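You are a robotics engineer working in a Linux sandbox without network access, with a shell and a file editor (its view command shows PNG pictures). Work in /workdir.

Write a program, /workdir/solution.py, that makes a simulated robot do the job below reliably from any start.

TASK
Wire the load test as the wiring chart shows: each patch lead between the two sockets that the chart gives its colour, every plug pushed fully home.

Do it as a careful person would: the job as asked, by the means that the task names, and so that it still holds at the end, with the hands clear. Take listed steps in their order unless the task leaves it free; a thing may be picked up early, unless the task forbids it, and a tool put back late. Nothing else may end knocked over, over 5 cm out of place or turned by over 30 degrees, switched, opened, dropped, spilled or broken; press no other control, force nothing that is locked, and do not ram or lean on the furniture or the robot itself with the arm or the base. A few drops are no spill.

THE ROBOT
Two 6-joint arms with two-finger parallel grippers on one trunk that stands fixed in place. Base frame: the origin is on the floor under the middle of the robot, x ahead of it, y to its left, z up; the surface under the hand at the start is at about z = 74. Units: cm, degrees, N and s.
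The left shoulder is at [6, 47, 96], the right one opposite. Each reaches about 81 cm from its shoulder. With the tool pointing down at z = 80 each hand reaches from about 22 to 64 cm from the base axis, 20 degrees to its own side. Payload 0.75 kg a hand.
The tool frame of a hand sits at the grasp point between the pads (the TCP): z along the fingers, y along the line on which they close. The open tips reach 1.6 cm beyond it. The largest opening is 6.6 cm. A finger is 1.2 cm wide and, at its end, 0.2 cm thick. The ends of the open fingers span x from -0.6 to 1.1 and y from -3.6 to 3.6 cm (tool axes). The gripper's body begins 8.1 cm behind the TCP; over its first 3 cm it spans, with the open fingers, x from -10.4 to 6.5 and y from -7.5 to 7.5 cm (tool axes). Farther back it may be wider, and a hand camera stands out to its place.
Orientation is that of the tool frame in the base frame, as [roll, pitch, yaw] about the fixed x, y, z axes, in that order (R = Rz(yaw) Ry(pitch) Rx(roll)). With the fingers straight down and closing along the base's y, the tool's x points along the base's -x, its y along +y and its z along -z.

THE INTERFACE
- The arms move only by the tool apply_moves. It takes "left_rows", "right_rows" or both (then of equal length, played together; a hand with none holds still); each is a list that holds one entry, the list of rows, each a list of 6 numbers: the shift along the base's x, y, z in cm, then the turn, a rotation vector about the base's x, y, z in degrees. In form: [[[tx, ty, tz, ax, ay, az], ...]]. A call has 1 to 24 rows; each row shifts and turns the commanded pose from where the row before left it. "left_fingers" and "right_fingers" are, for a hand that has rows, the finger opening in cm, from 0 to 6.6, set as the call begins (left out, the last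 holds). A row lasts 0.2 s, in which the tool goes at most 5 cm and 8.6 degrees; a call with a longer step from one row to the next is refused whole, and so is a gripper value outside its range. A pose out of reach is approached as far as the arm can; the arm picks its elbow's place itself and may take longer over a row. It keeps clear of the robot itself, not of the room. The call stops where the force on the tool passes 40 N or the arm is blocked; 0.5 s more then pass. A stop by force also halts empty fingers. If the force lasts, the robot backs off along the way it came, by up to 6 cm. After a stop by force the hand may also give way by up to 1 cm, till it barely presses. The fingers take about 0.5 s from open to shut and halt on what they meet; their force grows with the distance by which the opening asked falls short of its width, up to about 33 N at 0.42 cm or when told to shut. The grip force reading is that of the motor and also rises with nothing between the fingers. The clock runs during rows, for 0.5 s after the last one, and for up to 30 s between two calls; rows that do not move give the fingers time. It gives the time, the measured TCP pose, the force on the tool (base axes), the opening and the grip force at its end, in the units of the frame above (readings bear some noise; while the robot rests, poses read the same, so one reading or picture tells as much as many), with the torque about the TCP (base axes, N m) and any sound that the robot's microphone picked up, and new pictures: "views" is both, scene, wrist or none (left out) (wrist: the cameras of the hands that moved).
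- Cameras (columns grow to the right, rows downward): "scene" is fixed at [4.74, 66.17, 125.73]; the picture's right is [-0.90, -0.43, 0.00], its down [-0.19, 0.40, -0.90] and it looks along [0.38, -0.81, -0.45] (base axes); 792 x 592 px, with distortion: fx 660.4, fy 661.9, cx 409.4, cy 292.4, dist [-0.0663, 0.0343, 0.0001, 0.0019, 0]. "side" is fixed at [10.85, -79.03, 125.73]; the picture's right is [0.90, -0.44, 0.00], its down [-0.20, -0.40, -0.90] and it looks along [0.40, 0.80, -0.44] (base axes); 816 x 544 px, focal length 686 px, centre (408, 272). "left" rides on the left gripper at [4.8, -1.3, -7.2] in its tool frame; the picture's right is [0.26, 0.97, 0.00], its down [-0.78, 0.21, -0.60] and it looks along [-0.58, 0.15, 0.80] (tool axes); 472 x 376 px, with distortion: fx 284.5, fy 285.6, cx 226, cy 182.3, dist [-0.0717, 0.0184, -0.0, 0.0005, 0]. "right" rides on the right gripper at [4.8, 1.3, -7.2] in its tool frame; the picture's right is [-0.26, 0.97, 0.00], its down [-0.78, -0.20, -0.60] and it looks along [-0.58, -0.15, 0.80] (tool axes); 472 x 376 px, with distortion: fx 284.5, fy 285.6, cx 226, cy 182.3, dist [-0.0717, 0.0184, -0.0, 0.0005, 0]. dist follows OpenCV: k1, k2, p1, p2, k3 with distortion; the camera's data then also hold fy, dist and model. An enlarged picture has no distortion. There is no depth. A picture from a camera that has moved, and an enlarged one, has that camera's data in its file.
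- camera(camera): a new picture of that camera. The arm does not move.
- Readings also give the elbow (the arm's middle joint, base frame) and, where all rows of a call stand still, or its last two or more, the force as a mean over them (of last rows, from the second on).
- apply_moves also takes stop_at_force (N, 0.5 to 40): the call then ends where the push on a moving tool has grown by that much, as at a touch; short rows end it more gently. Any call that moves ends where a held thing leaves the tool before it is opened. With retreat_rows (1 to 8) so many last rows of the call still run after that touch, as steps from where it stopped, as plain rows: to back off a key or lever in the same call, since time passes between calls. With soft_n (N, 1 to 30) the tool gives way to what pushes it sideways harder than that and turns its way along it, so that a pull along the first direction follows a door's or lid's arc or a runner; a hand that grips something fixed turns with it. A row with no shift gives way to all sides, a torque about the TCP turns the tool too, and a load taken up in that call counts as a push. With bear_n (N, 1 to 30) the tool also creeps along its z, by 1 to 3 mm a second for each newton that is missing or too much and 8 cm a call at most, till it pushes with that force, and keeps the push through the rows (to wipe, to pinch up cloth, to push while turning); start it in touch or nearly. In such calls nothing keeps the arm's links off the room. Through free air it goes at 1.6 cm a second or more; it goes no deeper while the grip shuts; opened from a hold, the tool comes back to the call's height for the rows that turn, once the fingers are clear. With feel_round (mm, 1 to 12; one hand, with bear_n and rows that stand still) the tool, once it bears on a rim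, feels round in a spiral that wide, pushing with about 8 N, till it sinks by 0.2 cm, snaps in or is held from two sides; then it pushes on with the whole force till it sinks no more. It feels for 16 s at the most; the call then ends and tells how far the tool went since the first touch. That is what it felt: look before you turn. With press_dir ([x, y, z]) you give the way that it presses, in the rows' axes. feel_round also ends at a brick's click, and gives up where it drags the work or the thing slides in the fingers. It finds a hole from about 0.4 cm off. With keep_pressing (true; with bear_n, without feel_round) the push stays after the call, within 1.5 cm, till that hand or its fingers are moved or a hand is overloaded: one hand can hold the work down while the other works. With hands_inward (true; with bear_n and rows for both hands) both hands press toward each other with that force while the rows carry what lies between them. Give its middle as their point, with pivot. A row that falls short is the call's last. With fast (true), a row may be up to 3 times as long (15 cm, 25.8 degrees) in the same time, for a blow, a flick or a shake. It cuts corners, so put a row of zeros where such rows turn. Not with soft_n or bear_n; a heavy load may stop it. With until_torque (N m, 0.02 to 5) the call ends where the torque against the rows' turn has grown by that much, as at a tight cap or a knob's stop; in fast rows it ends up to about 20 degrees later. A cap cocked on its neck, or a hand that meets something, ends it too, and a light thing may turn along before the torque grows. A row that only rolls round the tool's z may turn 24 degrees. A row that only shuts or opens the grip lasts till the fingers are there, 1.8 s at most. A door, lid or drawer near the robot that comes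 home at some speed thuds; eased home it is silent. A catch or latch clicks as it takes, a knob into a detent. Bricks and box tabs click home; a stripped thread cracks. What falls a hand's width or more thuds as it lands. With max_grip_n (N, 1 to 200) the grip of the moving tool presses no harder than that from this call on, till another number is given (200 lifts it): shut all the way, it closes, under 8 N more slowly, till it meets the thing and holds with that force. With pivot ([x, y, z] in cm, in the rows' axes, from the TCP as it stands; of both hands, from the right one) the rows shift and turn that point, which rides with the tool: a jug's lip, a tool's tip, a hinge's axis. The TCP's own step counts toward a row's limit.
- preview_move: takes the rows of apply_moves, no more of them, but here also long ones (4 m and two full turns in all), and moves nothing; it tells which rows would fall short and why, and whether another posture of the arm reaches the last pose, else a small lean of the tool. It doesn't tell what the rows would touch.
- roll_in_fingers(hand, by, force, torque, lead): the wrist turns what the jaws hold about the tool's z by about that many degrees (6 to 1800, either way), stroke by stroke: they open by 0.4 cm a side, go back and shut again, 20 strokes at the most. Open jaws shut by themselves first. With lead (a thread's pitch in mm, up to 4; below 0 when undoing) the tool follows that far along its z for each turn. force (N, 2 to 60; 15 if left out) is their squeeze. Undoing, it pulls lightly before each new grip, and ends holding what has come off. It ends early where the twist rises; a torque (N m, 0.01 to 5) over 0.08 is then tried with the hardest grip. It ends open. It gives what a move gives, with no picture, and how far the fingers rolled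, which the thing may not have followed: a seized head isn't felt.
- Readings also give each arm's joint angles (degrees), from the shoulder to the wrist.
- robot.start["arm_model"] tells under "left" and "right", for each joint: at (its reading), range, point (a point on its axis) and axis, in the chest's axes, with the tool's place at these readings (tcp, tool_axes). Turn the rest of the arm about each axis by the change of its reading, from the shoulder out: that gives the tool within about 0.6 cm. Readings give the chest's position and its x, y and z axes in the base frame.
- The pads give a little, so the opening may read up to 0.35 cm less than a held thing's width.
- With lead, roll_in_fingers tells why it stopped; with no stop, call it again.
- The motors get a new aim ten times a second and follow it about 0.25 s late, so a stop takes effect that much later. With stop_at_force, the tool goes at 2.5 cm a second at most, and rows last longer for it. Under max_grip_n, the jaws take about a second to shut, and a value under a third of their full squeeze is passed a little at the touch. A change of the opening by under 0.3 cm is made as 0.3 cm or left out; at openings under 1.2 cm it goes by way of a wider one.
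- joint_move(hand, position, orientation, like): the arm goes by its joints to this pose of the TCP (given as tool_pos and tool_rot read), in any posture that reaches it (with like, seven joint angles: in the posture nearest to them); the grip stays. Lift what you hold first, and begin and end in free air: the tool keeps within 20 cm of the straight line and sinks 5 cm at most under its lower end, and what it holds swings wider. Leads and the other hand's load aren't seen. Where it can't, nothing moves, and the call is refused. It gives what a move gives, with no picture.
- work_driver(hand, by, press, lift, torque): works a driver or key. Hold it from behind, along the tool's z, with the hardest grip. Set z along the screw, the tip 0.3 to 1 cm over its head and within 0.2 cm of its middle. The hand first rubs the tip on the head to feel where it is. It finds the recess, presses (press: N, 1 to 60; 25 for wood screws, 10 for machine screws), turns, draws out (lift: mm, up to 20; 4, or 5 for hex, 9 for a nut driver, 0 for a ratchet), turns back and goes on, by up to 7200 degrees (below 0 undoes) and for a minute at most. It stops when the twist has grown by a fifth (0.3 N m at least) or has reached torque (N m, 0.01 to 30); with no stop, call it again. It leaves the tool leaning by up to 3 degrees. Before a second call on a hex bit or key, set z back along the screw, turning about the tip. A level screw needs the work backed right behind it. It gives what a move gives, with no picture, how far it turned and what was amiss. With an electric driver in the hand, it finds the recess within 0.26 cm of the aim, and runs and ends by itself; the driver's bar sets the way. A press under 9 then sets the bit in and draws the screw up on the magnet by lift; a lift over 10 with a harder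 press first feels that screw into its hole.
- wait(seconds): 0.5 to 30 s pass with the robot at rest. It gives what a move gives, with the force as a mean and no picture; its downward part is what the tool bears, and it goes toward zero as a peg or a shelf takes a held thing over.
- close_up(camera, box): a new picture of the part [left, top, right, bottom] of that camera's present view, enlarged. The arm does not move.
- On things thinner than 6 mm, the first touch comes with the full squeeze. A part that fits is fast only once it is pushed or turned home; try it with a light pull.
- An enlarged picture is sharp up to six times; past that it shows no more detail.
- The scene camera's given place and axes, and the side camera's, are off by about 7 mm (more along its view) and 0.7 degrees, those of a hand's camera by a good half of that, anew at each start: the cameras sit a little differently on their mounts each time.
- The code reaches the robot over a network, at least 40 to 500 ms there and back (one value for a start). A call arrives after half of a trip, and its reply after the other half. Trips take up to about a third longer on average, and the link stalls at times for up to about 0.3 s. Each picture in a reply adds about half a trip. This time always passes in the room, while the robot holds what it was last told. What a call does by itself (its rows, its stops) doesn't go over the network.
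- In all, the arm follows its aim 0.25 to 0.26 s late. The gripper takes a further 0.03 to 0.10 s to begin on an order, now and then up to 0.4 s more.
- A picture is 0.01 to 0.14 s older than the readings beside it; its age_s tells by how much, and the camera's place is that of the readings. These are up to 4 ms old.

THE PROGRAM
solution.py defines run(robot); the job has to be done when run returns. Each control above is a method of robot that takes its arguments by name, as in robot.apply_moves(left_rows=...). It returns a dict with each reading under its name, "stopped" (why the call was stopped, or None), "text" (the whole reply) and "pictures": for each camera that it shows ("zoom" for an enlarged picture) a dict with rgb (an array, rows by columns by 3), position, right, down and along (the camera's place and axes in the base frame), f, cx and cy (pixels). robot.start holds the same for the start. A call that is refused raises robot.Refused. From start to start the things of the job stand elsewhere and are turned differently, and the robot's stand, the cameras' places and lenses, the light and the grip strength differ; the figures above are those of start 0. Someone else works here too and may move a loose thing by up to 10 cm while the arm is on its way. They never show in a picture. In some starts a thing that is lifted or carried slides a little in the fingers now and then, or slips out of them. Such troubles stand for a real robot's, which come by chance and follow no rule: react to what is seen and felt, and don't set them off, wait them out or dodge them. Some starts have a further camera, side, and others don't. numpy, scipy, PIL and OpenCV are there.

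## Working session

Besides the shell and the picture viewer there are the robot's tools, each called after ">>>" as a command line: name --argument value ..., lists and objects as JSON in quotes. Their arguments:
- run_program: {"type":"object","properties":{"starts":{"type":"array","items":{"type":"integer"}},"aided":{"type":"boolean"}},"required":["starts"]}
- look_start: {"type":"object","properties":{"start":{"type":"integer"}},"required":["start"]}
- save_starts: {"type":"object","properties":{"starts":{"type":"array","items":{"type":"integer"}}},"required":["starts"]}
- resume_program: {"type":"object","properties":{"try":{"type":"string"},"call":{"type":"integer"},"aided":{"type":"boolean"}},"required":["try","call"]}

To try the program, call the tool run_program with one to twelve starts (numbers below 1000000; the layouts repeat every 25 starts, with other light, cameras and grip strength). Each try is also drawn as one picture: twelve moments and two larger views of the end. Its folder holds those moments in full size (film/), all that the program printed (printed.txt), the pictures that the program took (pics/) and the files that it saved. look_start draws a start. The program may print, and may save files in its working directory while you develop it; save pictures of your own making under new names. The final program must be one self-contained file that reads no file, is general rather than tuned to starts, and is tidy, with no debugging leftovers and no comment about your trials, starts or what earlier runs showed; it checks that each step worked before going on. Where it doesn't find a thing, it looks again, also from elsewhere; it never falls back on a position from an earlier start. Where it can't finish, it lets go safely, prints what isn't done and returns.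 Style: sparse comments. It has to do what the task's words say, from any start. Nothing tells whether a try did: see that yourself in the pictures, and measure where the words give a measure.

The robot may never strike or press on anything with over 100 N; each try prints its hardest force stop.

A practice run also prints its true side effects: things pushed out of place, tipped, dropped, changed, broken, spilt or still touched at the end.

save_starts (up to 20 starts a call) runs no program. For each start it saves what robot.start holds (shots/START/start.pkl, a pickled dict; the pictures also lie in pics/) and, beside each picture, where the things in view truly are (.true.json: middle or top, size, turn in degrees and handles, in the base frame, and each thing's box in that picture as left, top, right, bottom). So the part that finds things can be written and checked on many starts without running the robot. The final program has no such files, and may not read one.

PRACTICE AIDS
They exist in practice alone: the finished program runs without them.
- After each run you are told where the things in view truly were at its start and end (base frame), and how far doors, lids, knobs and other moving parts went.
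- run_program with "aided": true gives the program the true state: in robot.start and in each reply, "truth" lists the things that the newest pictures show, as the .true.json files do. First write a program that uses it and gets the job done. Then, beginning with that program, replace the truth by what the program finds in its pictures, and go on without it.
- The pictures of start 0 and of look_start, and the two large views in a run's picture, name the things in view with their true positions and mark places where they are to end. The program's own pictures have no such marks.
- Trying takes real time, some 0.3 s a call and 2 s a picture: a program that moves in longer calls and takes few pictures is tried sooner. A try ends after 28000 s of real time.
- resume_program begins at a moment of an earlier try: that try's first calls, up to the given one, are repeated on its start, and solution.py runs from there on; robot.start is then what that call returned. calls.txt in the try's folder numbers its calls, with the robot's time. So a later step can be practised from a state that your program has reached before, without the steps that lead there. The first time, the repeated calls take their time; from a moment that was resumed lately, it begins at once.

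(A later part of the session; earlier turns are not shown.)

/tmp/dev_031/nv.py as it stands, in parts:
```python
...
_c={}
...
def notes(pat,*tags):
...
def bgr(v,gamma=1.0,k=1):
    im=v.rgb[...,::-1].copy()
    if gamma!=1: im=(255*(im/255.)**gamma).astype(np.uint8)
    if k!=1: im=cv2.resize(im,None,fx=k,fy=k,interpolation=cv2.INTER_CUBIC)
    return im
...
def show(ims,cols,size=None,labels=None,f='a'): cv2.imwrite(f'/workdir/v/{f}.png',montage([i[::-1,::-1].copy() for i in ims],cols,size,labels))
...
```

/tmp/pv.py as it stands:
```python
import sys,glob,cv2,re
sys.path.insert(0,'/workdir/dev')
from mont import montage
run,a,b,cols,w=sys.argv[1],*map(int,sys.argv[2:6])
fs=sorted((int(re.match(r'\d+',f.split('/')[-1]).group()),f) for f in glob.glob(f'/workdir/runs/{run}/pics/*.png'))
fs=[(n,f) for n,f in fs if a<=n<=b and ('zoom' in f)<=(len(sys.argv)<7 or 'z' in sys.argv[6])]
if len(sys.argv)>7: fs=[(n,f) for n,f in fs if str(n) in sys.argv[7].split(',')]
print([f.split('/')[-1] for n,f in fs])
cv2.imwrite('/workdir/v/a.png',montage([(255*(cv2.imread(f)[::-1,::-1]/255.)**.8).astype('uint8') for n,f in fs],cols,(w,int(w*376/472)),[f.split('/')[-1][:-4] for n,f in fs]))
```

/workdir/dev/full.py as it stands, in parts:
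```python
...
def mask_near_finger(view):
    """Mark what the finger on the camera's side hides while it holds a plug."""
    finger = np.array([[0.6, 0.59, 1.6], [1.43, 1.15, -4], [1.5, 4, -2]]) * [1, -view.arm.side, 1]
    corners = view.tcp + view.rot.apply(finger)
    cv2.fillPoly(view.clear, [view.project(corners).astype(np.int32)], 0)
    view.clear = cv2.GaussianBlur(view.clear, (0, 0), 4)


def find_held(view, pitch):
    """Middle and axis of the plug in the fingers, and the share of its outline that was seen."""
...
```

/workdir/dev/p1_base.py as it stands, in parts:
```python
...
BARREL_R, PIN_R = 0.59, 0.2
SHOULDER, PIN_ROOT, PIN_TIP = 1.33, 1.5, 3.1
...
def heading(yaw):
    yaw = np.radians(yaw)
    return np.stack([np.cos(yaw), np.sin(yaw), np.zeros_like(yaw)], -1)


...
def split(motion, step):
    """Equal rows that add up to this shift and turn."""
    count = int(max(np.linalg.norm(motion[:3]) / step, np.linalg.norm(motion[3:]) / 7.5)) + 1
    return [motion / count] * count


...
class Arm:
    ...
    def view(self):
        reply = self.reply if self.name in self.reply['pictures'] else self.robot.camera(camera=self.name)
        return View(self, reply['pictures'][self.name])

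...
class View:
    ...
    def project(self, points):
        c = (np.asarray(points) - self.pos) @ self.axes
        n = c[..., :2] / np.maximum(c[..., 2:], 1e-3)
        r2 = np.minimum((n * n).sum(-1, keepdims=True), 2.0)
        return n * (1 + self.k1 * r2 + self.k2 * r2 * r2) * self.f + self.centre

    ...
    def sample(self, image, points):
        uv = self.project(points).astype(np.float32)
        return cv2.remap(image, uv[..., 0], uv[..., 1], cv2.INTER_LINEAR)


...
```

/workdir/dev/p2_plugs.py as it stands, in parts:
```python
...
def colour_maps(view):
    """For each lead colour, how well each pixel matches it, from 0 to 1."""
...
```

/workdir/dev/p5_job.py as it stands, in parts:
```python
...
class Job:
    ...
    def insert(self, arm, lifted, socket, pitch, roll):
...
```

View /workdir/v/a.png

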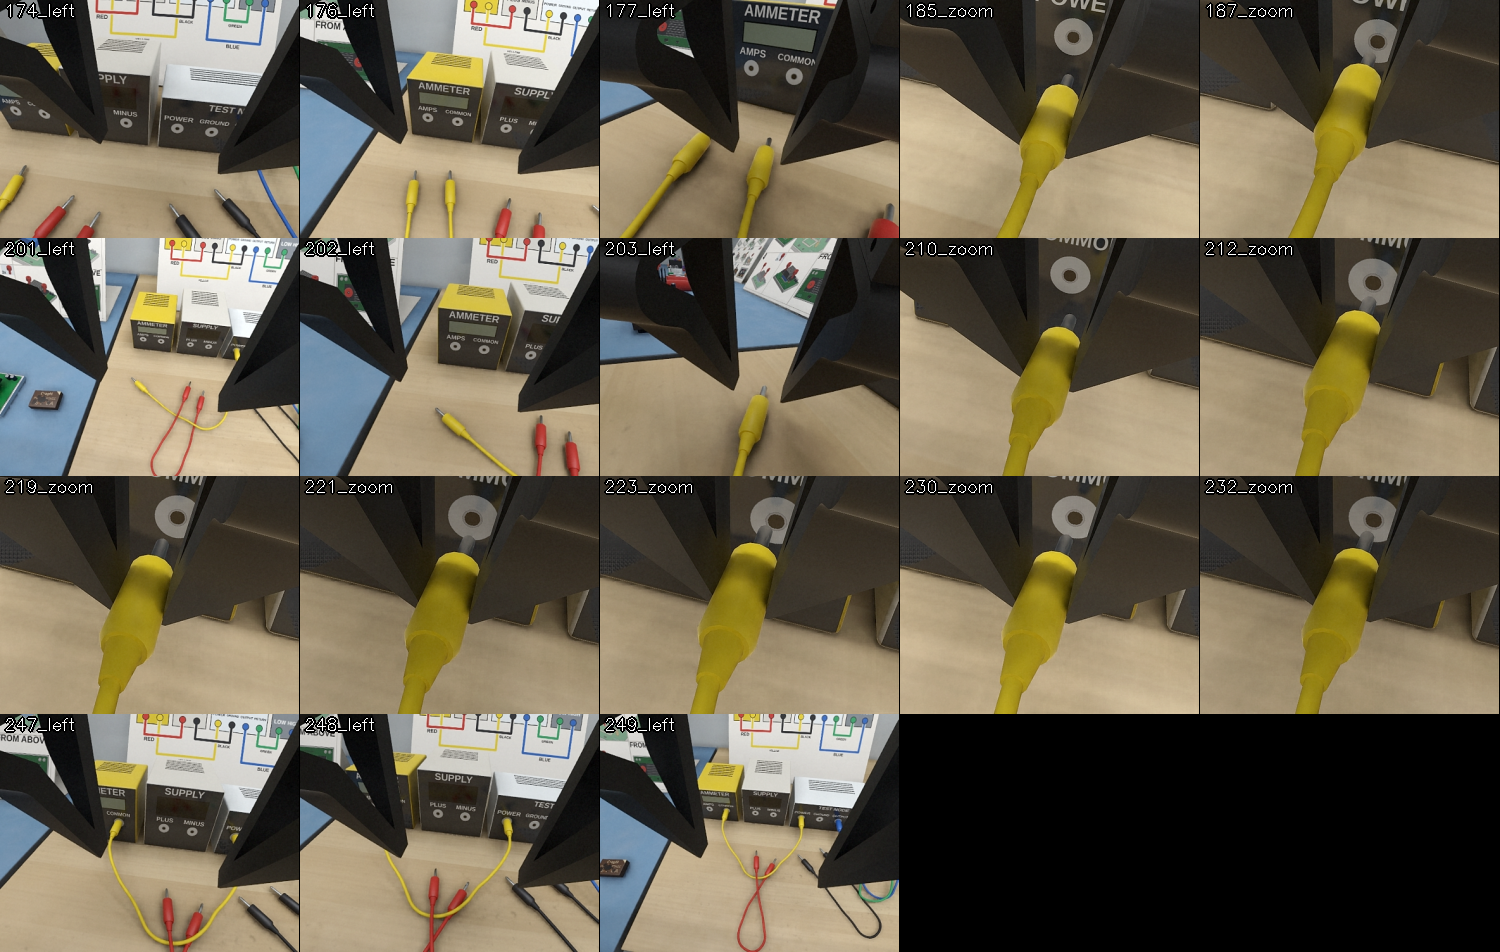

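```bash
cd /workdir && python3 /tmp/pv.py 032_start606 249 325 5 300 z
```

```text
['249_left.png', '260_left.png', '261_left.png', '262_left.png', '265_left.png', '270_zoom.png', '272_zoom.png', '288_left.png', '289_left.png', '290_left.png', '291_left.png', '293_left.png', '294_left.png', '295_left.png', '296_left.png', '297_left.png', '298_left.png', '299_left.png', '300_left.png', '301_left.png', '302_left.png', '303_left.png', '305_left.png', '306_left.png', '307_left.png', '308_left.png', '309_left.png', '310_left.png', '311_left.png', '312_left.png', '313_left.png', '314_left.png', '315_left.png', '316_left.png', '318_left.png', '319_left.png', '320_left.png', '321_left.png', '322_left.png', '323_left.png', '324_left.png', '325_left.png']
```

View /workdir/v/a.png

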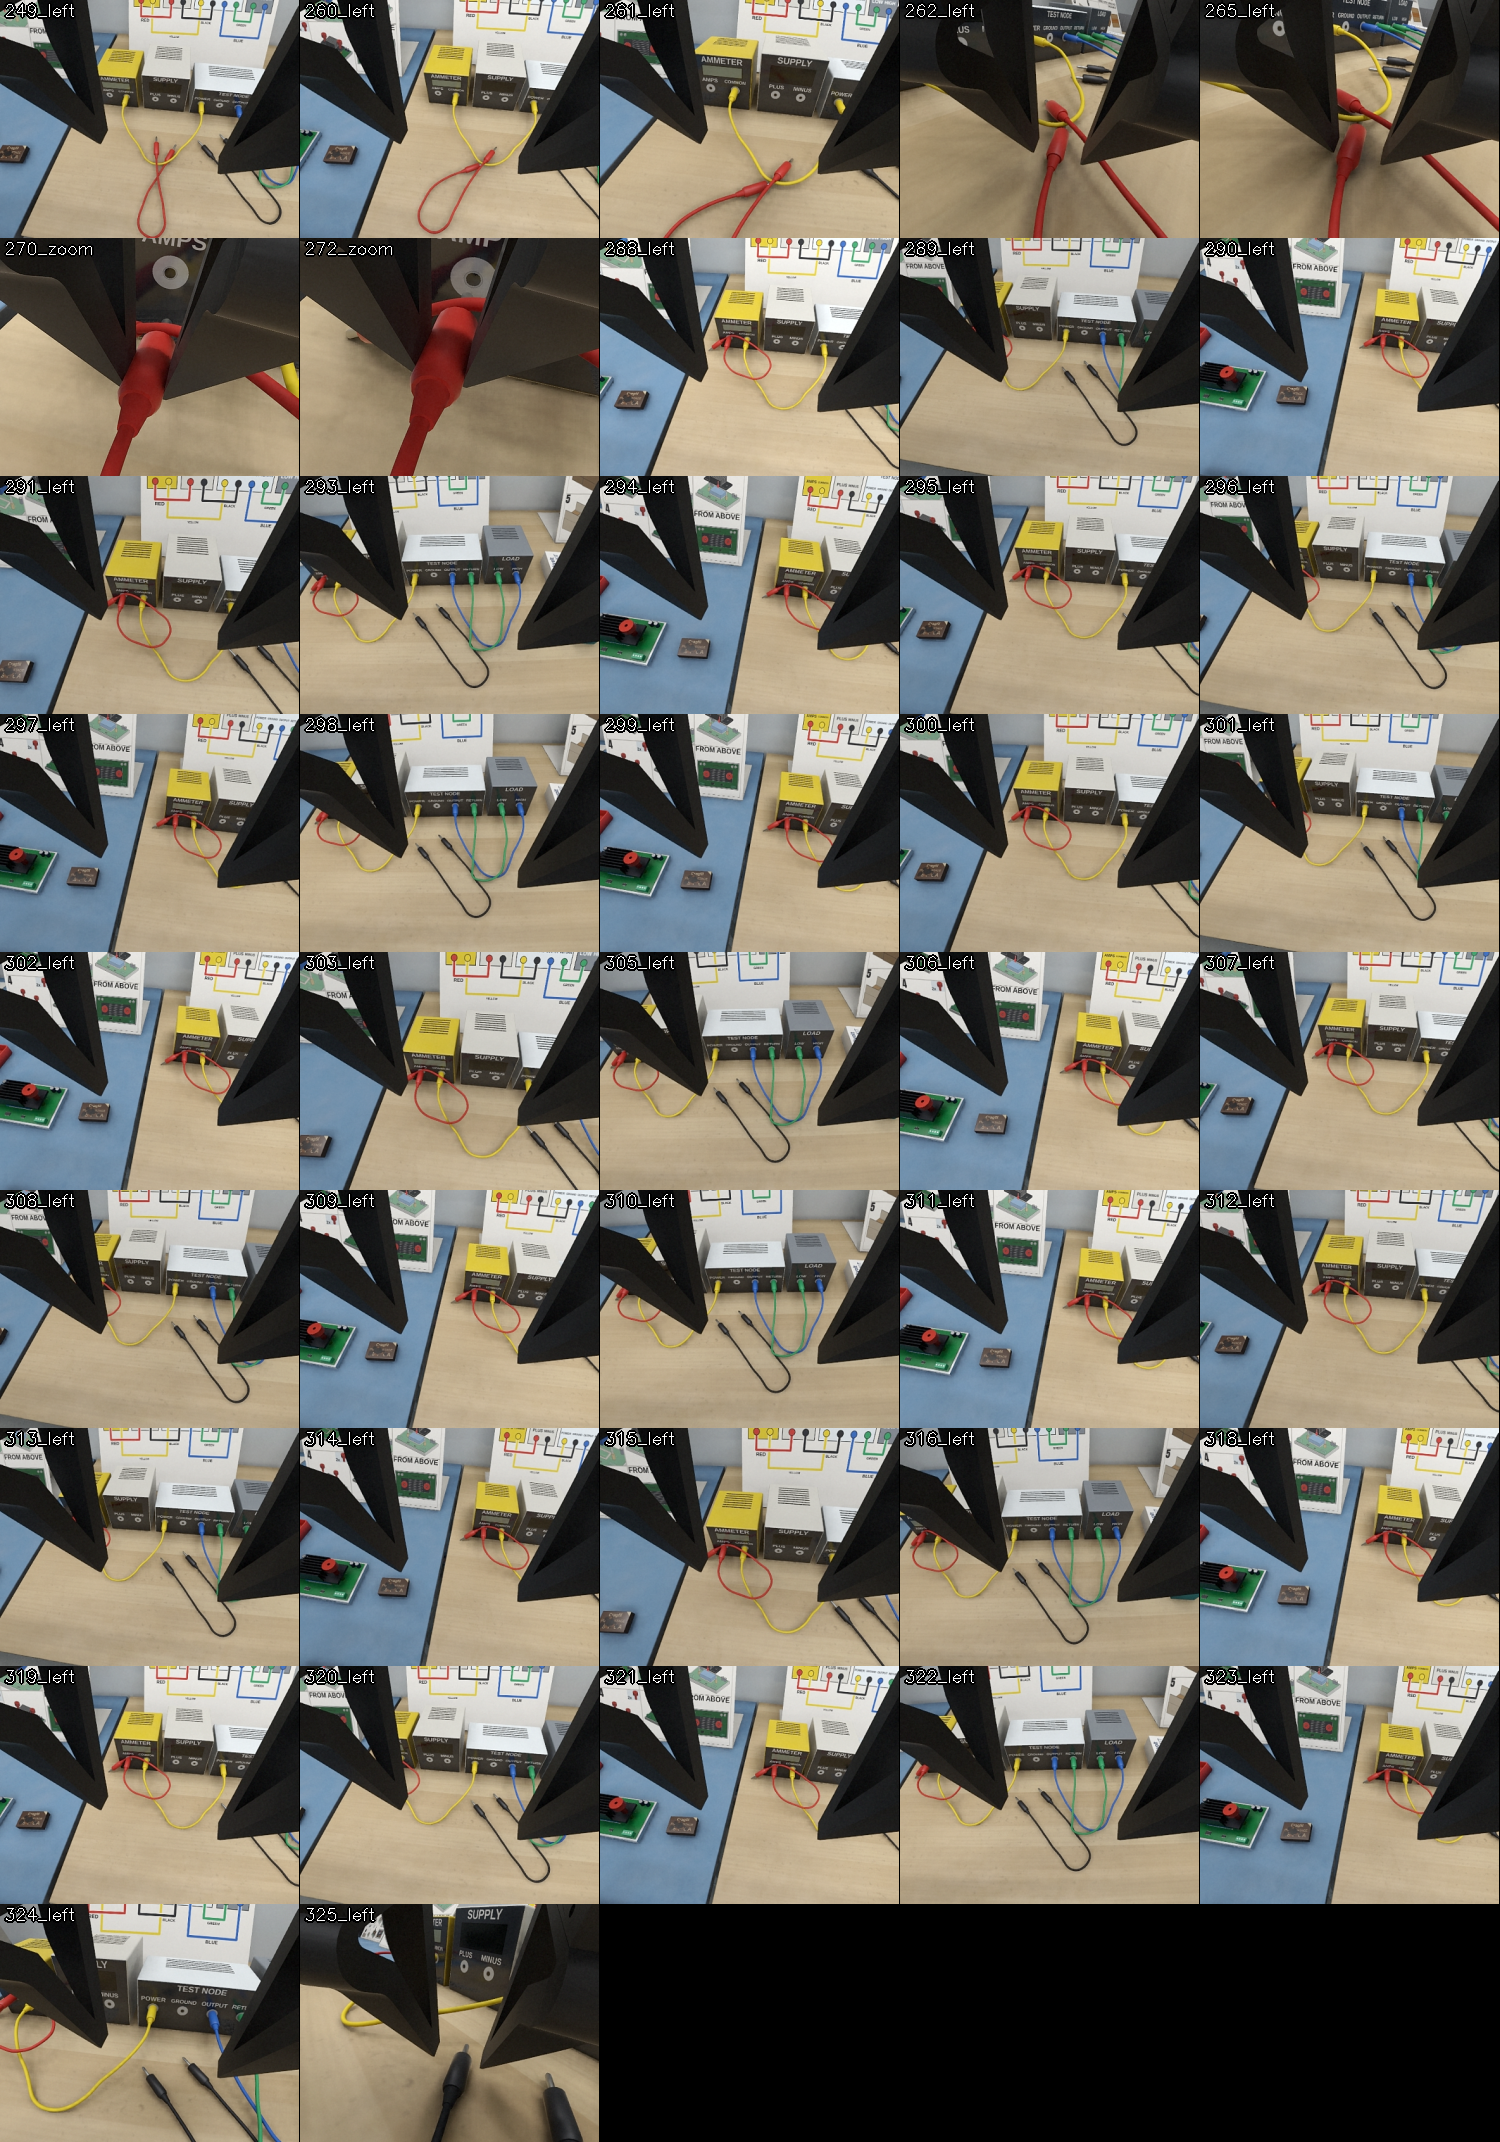

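```bash
cd /workdir && ls dev | tr '\n' ' '; echo; cat dev/build.py; for f in dev/*resume*; do echo "## $f"; tail -40 $f | cut -c1-170; done 2>/dev/null | head -80; ls runs | cut -c1-3 | uniq -c | tail -12 | tr '\n' ' '; cat /tmp/pulled.py | head -20
```

```text
__pycache__ ba.py build.py final.py fitk.py full.py geo.py kin.py lib.py mont.py nv.py p1_base.py p2_plugs.py p3_held.py p4_hand.py p5_job.py plot.py rec.py sm.py sum.sh truth.py vis.py wrap_full.py wrap_resume.py 
import glob,sys
def source(): return '\n\n\n'.join(open(f).read().strip('\n') for f in sorted(glob.glob('/workdir/dev/p[0-9]_*.py')))+'\n'
if __name__=='__main__':
    open(sys.argv[1] if len(sys.argv)>1 else '/workdir/dev/full.py','w').write(source())
## dev/wrap_resume.py
import sys,traceback; sys.path.insert(0,'/workdir/dev')
from full import *
import rec
class Dev(Job):
    note=rec.note
CASES={('025_start104',248):'blue',('025_start110',263):'blue',('025_start108',140):'red'}
def run(robot):
    R,j,case=rec.restore(robot,Dev,CASES); c=CASES[case]
    try:
        j.draw_out(c); j.overlook(c)
    except Exception as e: R.say(traceback.format_exc()); print(repr(e))
    finally: print(len(j.seated),{k:v for k,v in j.failures.items() if type(k)==str},R.n); rec.save(R)
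      6 021       6 022       1 023       9 024      10 025       1 026       1 027       1 028      12 029      12 030       8 031      12 032 import sys; sys.path.insert(0,'/workdir/dev')
import nv
from nv import *
for run in sorted(r for p in sys.argv[1:] for r in glob.glob('/workdir/runs/'+p)):
    C=pickle.load(open(run+'/calls.pkl','rb')); N=notes(run.split('/')[-1]); so=N[-1]['sockets']; last={}
    for k,(name,kw,r) in enumerate(C):
        for t in r.get('truth') or []:
            if 'plug' in t['name'] and abs(t['centre'][2]-78)<.6 and t['centre'][0]>49.6:
                s=int(abs(so[:,1]-t['centre'][1]).argmin()); x=t['centre'][0]
                if s in last and x<last[s][1]-.05 and 50.55<x<50.85: print(run[-11:],'socket',s,last[s],'->',k+1,x)
                last[s]=(k+1,x)
    print(run[-11:],{s:v for s,v in sorted(last.items()) if v[1]<50.85}); nv._c.clear()
```

```bash
cd /workdir && cat dev/rec.py dev/wrap_full.py; sed -n 160,200p dev/p5_job.py | head -0; python3 - <<'E'
import sys; sys.path.insert(0,'/workdir/dev')
from nv import *
N=notes('031_start506')
print({n['tag']:[k for k in n if k not in('tag','n','run','id')] for n in N})
E
```

```text
import traceback,copy,pickle,time,numpy as np
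np.set_printoptions(precision=2,suppress=True,linewidth=170)
class Rec:
    def __init__(s,robot): s.r=robot; s.start=robot.start; s.Refused=robot.Refused; s.n=0; s.truth=robot.start.get('truth'); s.out=open('log.txt','w'); s.notes=[]; s.calls=[]; s.t=0
    def say(s,*a): print(*a,file=s.out,flush=True)
    def __getattr__(s,name):
        f=getattr(s.r,name)
        def g(**k):
            r=f(**k); s.n+=1
            if r.get('truth'): s.truth=r['truth']
            s.t=r.get('time',s.t)
            s.calls.append((name,k,{a:b for a,b in r.items() if a not in('pictures','text')}))
            h='left' if 'left_rows' in k else 'right' if 'right_rows' in k else k.get('hand')
            if h and h+'_tool_pos' in r:
                ex={a:b for a,b in r.items() if not a.startswith(('left_','right_','chest','left j','right j','stop')) and a not in('text','pictures','truth','time','stopped')}
                s.say('  ',s.n,h[0],r[h+'_tool_pos'],r[h+'_tool_rot'],'F',r.get(h+'_mean force',r[h+'_ft_force']),'w',r[h+'_width'],'q4,5 %d %d'%tuple(r[h+'_joint angles'][4:6]),(r['stopped'] or '')[11:70],'t',r['time'],ex or '')
            return r
        return g
def freeze(x):
    n=type(x).__name__
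    if n=='Arm': a=copy.copy(x); a.robot=None; a.reply=None; return a
    if n in('Job','Dev'): return {k:freeze(v) for k,v in x.__dict__.items() if k!='robot'}
    if isinstance(x,Exception): return None
    if n=='Counter': return x.copy()
    if n=='View': v=copy.copy(x); v.arm=freeze(x.arm); v.clear=None; v.arm.clear=None if not hasattr(v.arm,'clear') else v.arm.clear.astype(bool); return v
    if isinstance(x,(list,tuple)): return [freeze(i) for i in x]
    if isinstance(x,dict): return {k:freeze(i) for k,i in x.items()}
    return copy.deepcopy(x)
def note(s,tag,**d):
    R=s.robot; R.notes.append(dict(tag=tag,n=R.n,truth=R.truth,sockets=copy.deepcopy(s.sockets),seated=set(s.seated),**freeze(d)))
    def f(k,v):
        n=type(v).__name__
        if n=='Arm': return v.name
        if n=='View' or k=='error': return ''
        if k=='way': return ' '.join(getattr(i,'name',None) or str(i) for i in v)
        if k=='lying': return ' '.join(c[:3]+str([np.round(p,1).tolist() for p in P]) for c,P in v.items() if P)
        if isinstance(v,float): return f'{k}={v:.2f}'
        return f'{k}={v}'
    if 'error' in d and type(d['error']).__name__ not in('Failed','Hindered','Moved'): R.say(''.join(traceback.format_exception(d['error'])))
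    if tag=='state': return R.say(R.n,'STATE',sorted(s.seated),sorted(s.loose))
    R.say(R.n,tag.upper(),*[f(k,v) for k,v in d.items()])
def save(R): pickle.dump(R.start,open('start.pkl','wb')); pickle.dump(R.notes,open('notes.pkl','wb')); pickle.dump(R.calls,open('calls.pkl','wb'))

def restore(robot,Dev,cases):
    """cases: (run, call) pairs; the one whose readings match is taken"""
    import os,full
    now=robot.start
    for run,call in cases:
        C=pickle.load(open(f'/workdir/runs/{run}/calls.pkl','rb')); r=[c[2] for c in C[:call] if 'left_tool_pos' in c[2]][-1]
        if all(np.allclose(r[h+'_tool_pos'],now[h+'_tool_pos'],atol=.1) for h in('left','right')): break
    else: raise Exception('no case matches')
    f=f'/workdir/runs/{run}/start.pkl'; R=Rec(robot); R.start=pickle.load(open(f if os.path.exists(f) else f'/workdir/shots/{run[9:]}/start.pkl','rb'))
    j=Dev(R); N=pickle.load(open(f'/workdir/runs/{run}/notes.pkl','rb')); R.n=call if 0 else 0
    def take(a):
        b=j.arms[a.name=='right']
        for k in('offsets','slack','mount','table','touched','wood','panel_error'): setattr(b,k,getattr(a,k))
        b.clear=np.float32(a.clear)
    for n in N:
        if n['n']>call: break
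        j.sockets=n['sockets']; j.seated=set(n['seated']); j.panel=j.sockets[:,0].mean()
        if n['tag']=='chart': j.wiring=n['wiring']
        if n['tag']=='search':
            j.lying=n['lying']
            for c,P in j.lying.items():
                if P: j.last_seen[c]=np.mean([p[2] for p in P])
        if 'view' in n: take(n['view'].arm)
        if n['tag']=='state':
            for k,v in n['job'].items():
                if k=='arms': [take(a) for a in v]
                else: setattr(j,k,v)
    for a in j.arms: a.read(now); a.reply=dict(now,pictures={}); a.parked=abs(a.pos[1])>38 and a.pos[2]>100
    return R,j,(run,call)
import sys; sys.path.insert(0,'/workdir/dev')
import full,rec
class Dev(full.Job):
    note=rec.note
    def __init__(s,robot): super().__init__(robot); robot.job=s
def run(robot):
    R=rec.Rec(robot); full.Job=Dev; full.print=lambda *a: None if a[0].startswith('Trying') else print(*a)
    try: full.run(R)
    finally: print({k:v for k,v in R.job.failures.items() if type(k)!=tuple},dict(R.job.draws)); rec.save(R)
{'chart': ['truth', 'sockets', 'seated', 'view', 'wiring'], 'search': ['truth', 'sockets', 'seated', 'view', 'lying'], 'state': ['truth', 'sockets', 'seated', 'job'], 'wire': ['truth', 'sockets', 'seated', 'colour', 'plug', 'socket', 'arm', 'grip', 'roll'], 'examine': ['truth', 'sockets', 'seated', 'view', 'colour', 'plug', 'found'], 'way': ['truth', 'sockets', 'seated', 'cost', 'along', 'left', 'right', 'spanned'], 'hover': ['truth', 'sockets', 'seated', 'view', 'colour', 'plug', 'miss'], 'grip': ['truth', 'sockets', 'seated', 'arm', 'colour', 'gap', 'press'], 'aim': ['truth', 'sockets', 'seated', 'view', 'socket', 'pitch', 'miss', 'axis', 'seen', 'size', 'share', 'ahead'], 'fed': ['truth', 'sockets', 'seated', 'arm', 'left', 'miss'],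 'pushed': ['truth', 'sockets', 'seated', 'load', 'heard'], 'slid': ['truth', 'sockets', 'seated', 'view', 'colour', 'plug', 'slide'], 'trouble': ['truth', 'sockets', 'seated', 'text'], 'inspect': ['truth', 'sockets', 'seated', 'view', 'socket', 'gap', 'clear']}
```

```bash
cd /workdir && nproc; cat > /tmp/cov.py <<'E'
import sys; sys.path.insert(0,'/workdir/dev')
import nv
from nv import *
from itertools import product
from multiprocessing import Pool
def crossed(view,likeness,plug):
    steps=np.array(list(product((-0.55,0.55),np.linspace(1.8,3.2,15))))
    pts=np.r_[plug[1:3],view.arm.table+BARREL_R+.2]+steps@heading(np.array([plug[3]+90,plug[3]]))
    s=view.sample(likeness,pts.reshape(2,15,3))
    return np.sort(s)[:,-2:].mean(1).min()
def one(d):
    out=[]; N=notes(d)
    for i,n in enumerate(N):
        if n['tag']=='examine' and len(n['found']):
            v=n['view']; p=n['found'][0]; M=colour_maps(v); cl=np.float32(v.arm.clear)
            own=crossed(v,M[n['colour']]*cl,p); oth=max(crossed(v,m*cl,p) for c,m in M.items() if c!=n['colour'])
            res=''
            for m in N[i+1:]:
                if m['tag']=='trouble': res+=' !'+m['text'][:26]
                if m['tag']=='pushed': res+=' P'
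                if m['tag']=='state': break
            im=None
            if own>.3:
                uv=v.project(np.r_[p[1:3],74.6]+1.5*heading(p[3])).astype(int); b=cv2.copyMakeBorder(bgr(v,.8),60,60,60,60,0); im=b[uv[1]:uv[1]+120,uv[0]:uv[0]+120].copy()
            out.append((own,oth,n['id'],n['colour'],res,im,sum(c==n['colour'] for k,c in enumerate(['red','yellow','red','black','yellow','black','blue','green','green','blue']) if k in n['seated'])))
    nv._c.clear(); return out
if __name__=='__main__':
    R=sorted(p.split('/')[-2] for pat in('025','029','030','031') for p in glob.glob(f'/workdir/runs/{pat}*/notes.pkl'))
    O=sum(Pool(4).map(one,R),[]); O.sort(key=lambda o:-o[0])
    print(len(O),np.histogram([o[0] for o in O],[0,.1,.2,.3,.5,.7,1.01])[0],np.histogram([o[1] for o in O],[0,.1,.2,.3,.5,.7,1.01])[0])
    T=[o for o in O if o[5] is not None][:32]
    for o in T: print('%.2f %.2f'%o[:2],*o[2:5],o[6])
    show([o[5] for o in T],8,(180,180),['%.2f %s'%(o[0],o[2][4:]) for o in T])
E
python3 /tmp/cov.py
```

```text
2
516 [499   5   7   4   1   0] [447   6   6   6   5  46]
0.57 0.56 025s107#137 yellow  P 1
0.43 1.00 031s524#90 black  P 1
0.41 0.87 029s324#109 black  P 1
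0.40 0.97 030s405#277 black  P 1
0.39 0.15 025s107#114 yellow  P 0
```

View /workdir/v/a.png

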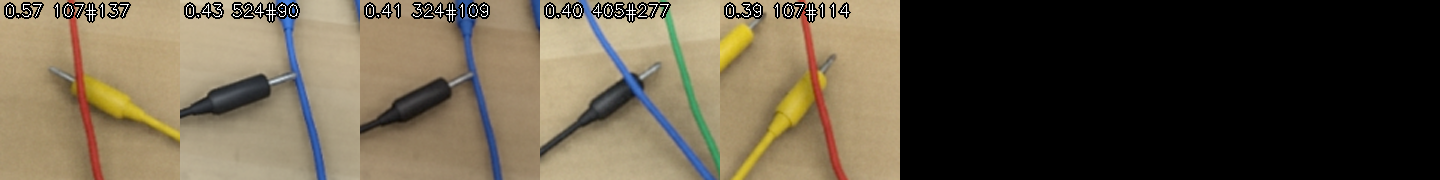

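```bash
cd /workdir && cat > /tmp/hk2.py <<'E'
import sys; sys.path.insert(0,'/workdir/dev')
import nv
from nv import *
from itertools import product
from multiprocessing import Pool
W=['red','yellow','red','black','yellow','black','blue','green','green','blue']
def one(d):
    out=[];G=[]; N=notes(d)
    for i,n in enumerate(N):
        if n['tag']=='inspect' and n['truth']:
            s=n['sockets'][n['socket']]
            T=[t for t in n['truth'] if 'plug' in t['name'] and abs(t['centre'][2]-78)<.6 and t['centre'][0]>49 and abs(t['centre'][1]-s[1])<2]
            if T and n['clear']>.45: G.append((T[0]['centre'][0],n['gap'],W[n['socket']]=='black'))
        if n['tag']=='aim' and N[i+1]['tag']=='fed' and W[n['socket']]!='black':
            v=n['view']; mask_near_finger(v); c,a,seen=find_held(v,n['pitch']); M=colour_maps(v)[W[n['socket']]]*v.clear
            sc=[]
            for lo in(0,.3,.5):
                steps=np.array(list(product(np.linspace(PIN_ROOT+lo,PIN_TIP+.8,14),np.linspace(-.45,.45,5))))
                sc.append(v.sample(M,(c+steps@[a,Y])[None]).mean())
            out.append((sc,n['id'],W[n['socket']]))
    nv._c.clear(); return out,G
if __name__=='__main__':
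    R=sorted(p.split('/')[-2] for pat in('029','030','031') for p in glob.glob(f'/workdir/runs/{pat}*/notes.pkl'))
    A=Pool(2).map(one,R); O=sum((a[0] for a in A),[]); G=np.array(sum((a[1] for a in A),[]))
    S=np.array([o[0] for o in O]); print(len(O),np.percentile(S,[50,90,99,100],axis=0))
    for o in sorted(O,key=lambda o:-o[0][2])[:5]: print(np.array(o[0]),*o[1:])
    for x in sorted(set(G[:,0].round(1))):
        for b in(0,1):
            g=G[(G[:,0].round(1)==x)&(G[:,2]==b),1]
            if len(g): print(x,b,len(g),np.percentile(g,[0,5,50,95,100]))
E
time python3 /tmp/hk2.py; sed -n 355,385p dev/p5_job.py
```

```text
275 [[0.3  0.21 0.14]
 [0.35 0.27 0.2 ]
 [0.37 0.29 0.23]
 [0.4  0.32 0.26]]
[0.36 0.3  0.26] 030s401#415 red
[0.4  0.32 0.25] 029s320#243 blue
[0.38 0.3  0.24] 030s408#197 red
[0.35 0.28 0.23] 029s320#111 yellow
[0.35 0.28 0.23] 029s320#136 red
50.0 1 1 [1.03 1.03 1.03 1.03 1.03]
50.2 1 1 [0.82 0.82 0.82 0.82 0.82]
50.3 0 1 [0.59 0.59 0.59 0.59 0.59]
50.3 1 10 [0.54 0.58 0.77 0.81 0.81]
50.4 0 3 [0.5  0.5  0.51 0.53 0.53]
50.4 1 4 [0.38 0.39 0.46 0.48 0.48]
50.5 0 3 [0.37 0.37 0.37 0.39 0.39]
50.5 1 4 [0.4  0.41 0.49 0.51 0.51]
50.7 0 27 [-0.12 -0.12  0.08  0.34  0.36]
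50.8 0 4 [0.08 0.08 0.09 0.11 0.11]
50.8 1 1 [-0.09 -0.09 -0.09 -0.09 -0.09]
50.9 0 367 [-0.13 -0.11 -0.08 -0.01  0.04]
50.9 1 98 [-0.27 -0.21 -0.06  0.01  0.04]
51.0 0 45 [-0.11 -0.11 -0.09 -0.05 -0.05]
51.0 1 4 [-0.24 -0.22 -0.06 -0.    0.  ]
        before += attitude(0, 0, roll).apply([0, -0.4 * arm.side, -1.4])
        arm.move(lifted, (before + [-1, 0, 4], rot), (before - X, rot), (before, rot), step=2.5, rest=2)
        panel = self.enter(arm, socket, pitch)
        if self.push_home(arm, panel + 0.5) <= 20 and arm.snapped:
            arm.panel_error += 0.8 * np.clip(arm.pos[0] - panel - SEATED_DEPTH, -0.3, 0.4)
        self.heard.discard(socket)
        self.record_push(arm, socket)

    def forget(self, socket):
        self.seated.discard(socket)
        self.loose.discard(socket)

    def record_push(self, arm, socket):
        self.forget(socket)
        (self.seated if arm.snapped else self.loose).add(socket)
        if arm.snapped:
            self.heard.add(socket)

    def inspect(self, sockets):
        """Look at neighbouring sockets and note which hold a plug, and which of these have snapped in and look home."""
        places = self.sockets[sockets]
        arm = self.arms[int(places[:, 1].mean() < 0)]
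        self.look(arm, places.mean(0) + [-11, 0, 9], 20, 8)
        view = arm.zoom(np.vstack([places + Z, places - 4.5 * X]), 25)
        for socket in sockets:
            hole, gap, clear = find_seated(view, self.sockets[socket] + arm.panel_error * X)
            if self.wiring[socket] == 'black':
                gap += SHEEN
            self.note('inspect', view=view, socket=socket, gap=gap, clear=clear)
            self.forget(socket)
            if clear > 0.45:
real	4m51.004s
user	8m33.801s
sys	0m48.083s
```

>>> save_starts --starts '[606]'

```text
shots/606: start.pkl, pics/000_scene.true.json, pics/000_right.true.json, pics/000_left.true.json, pics/000_side.true.json
```

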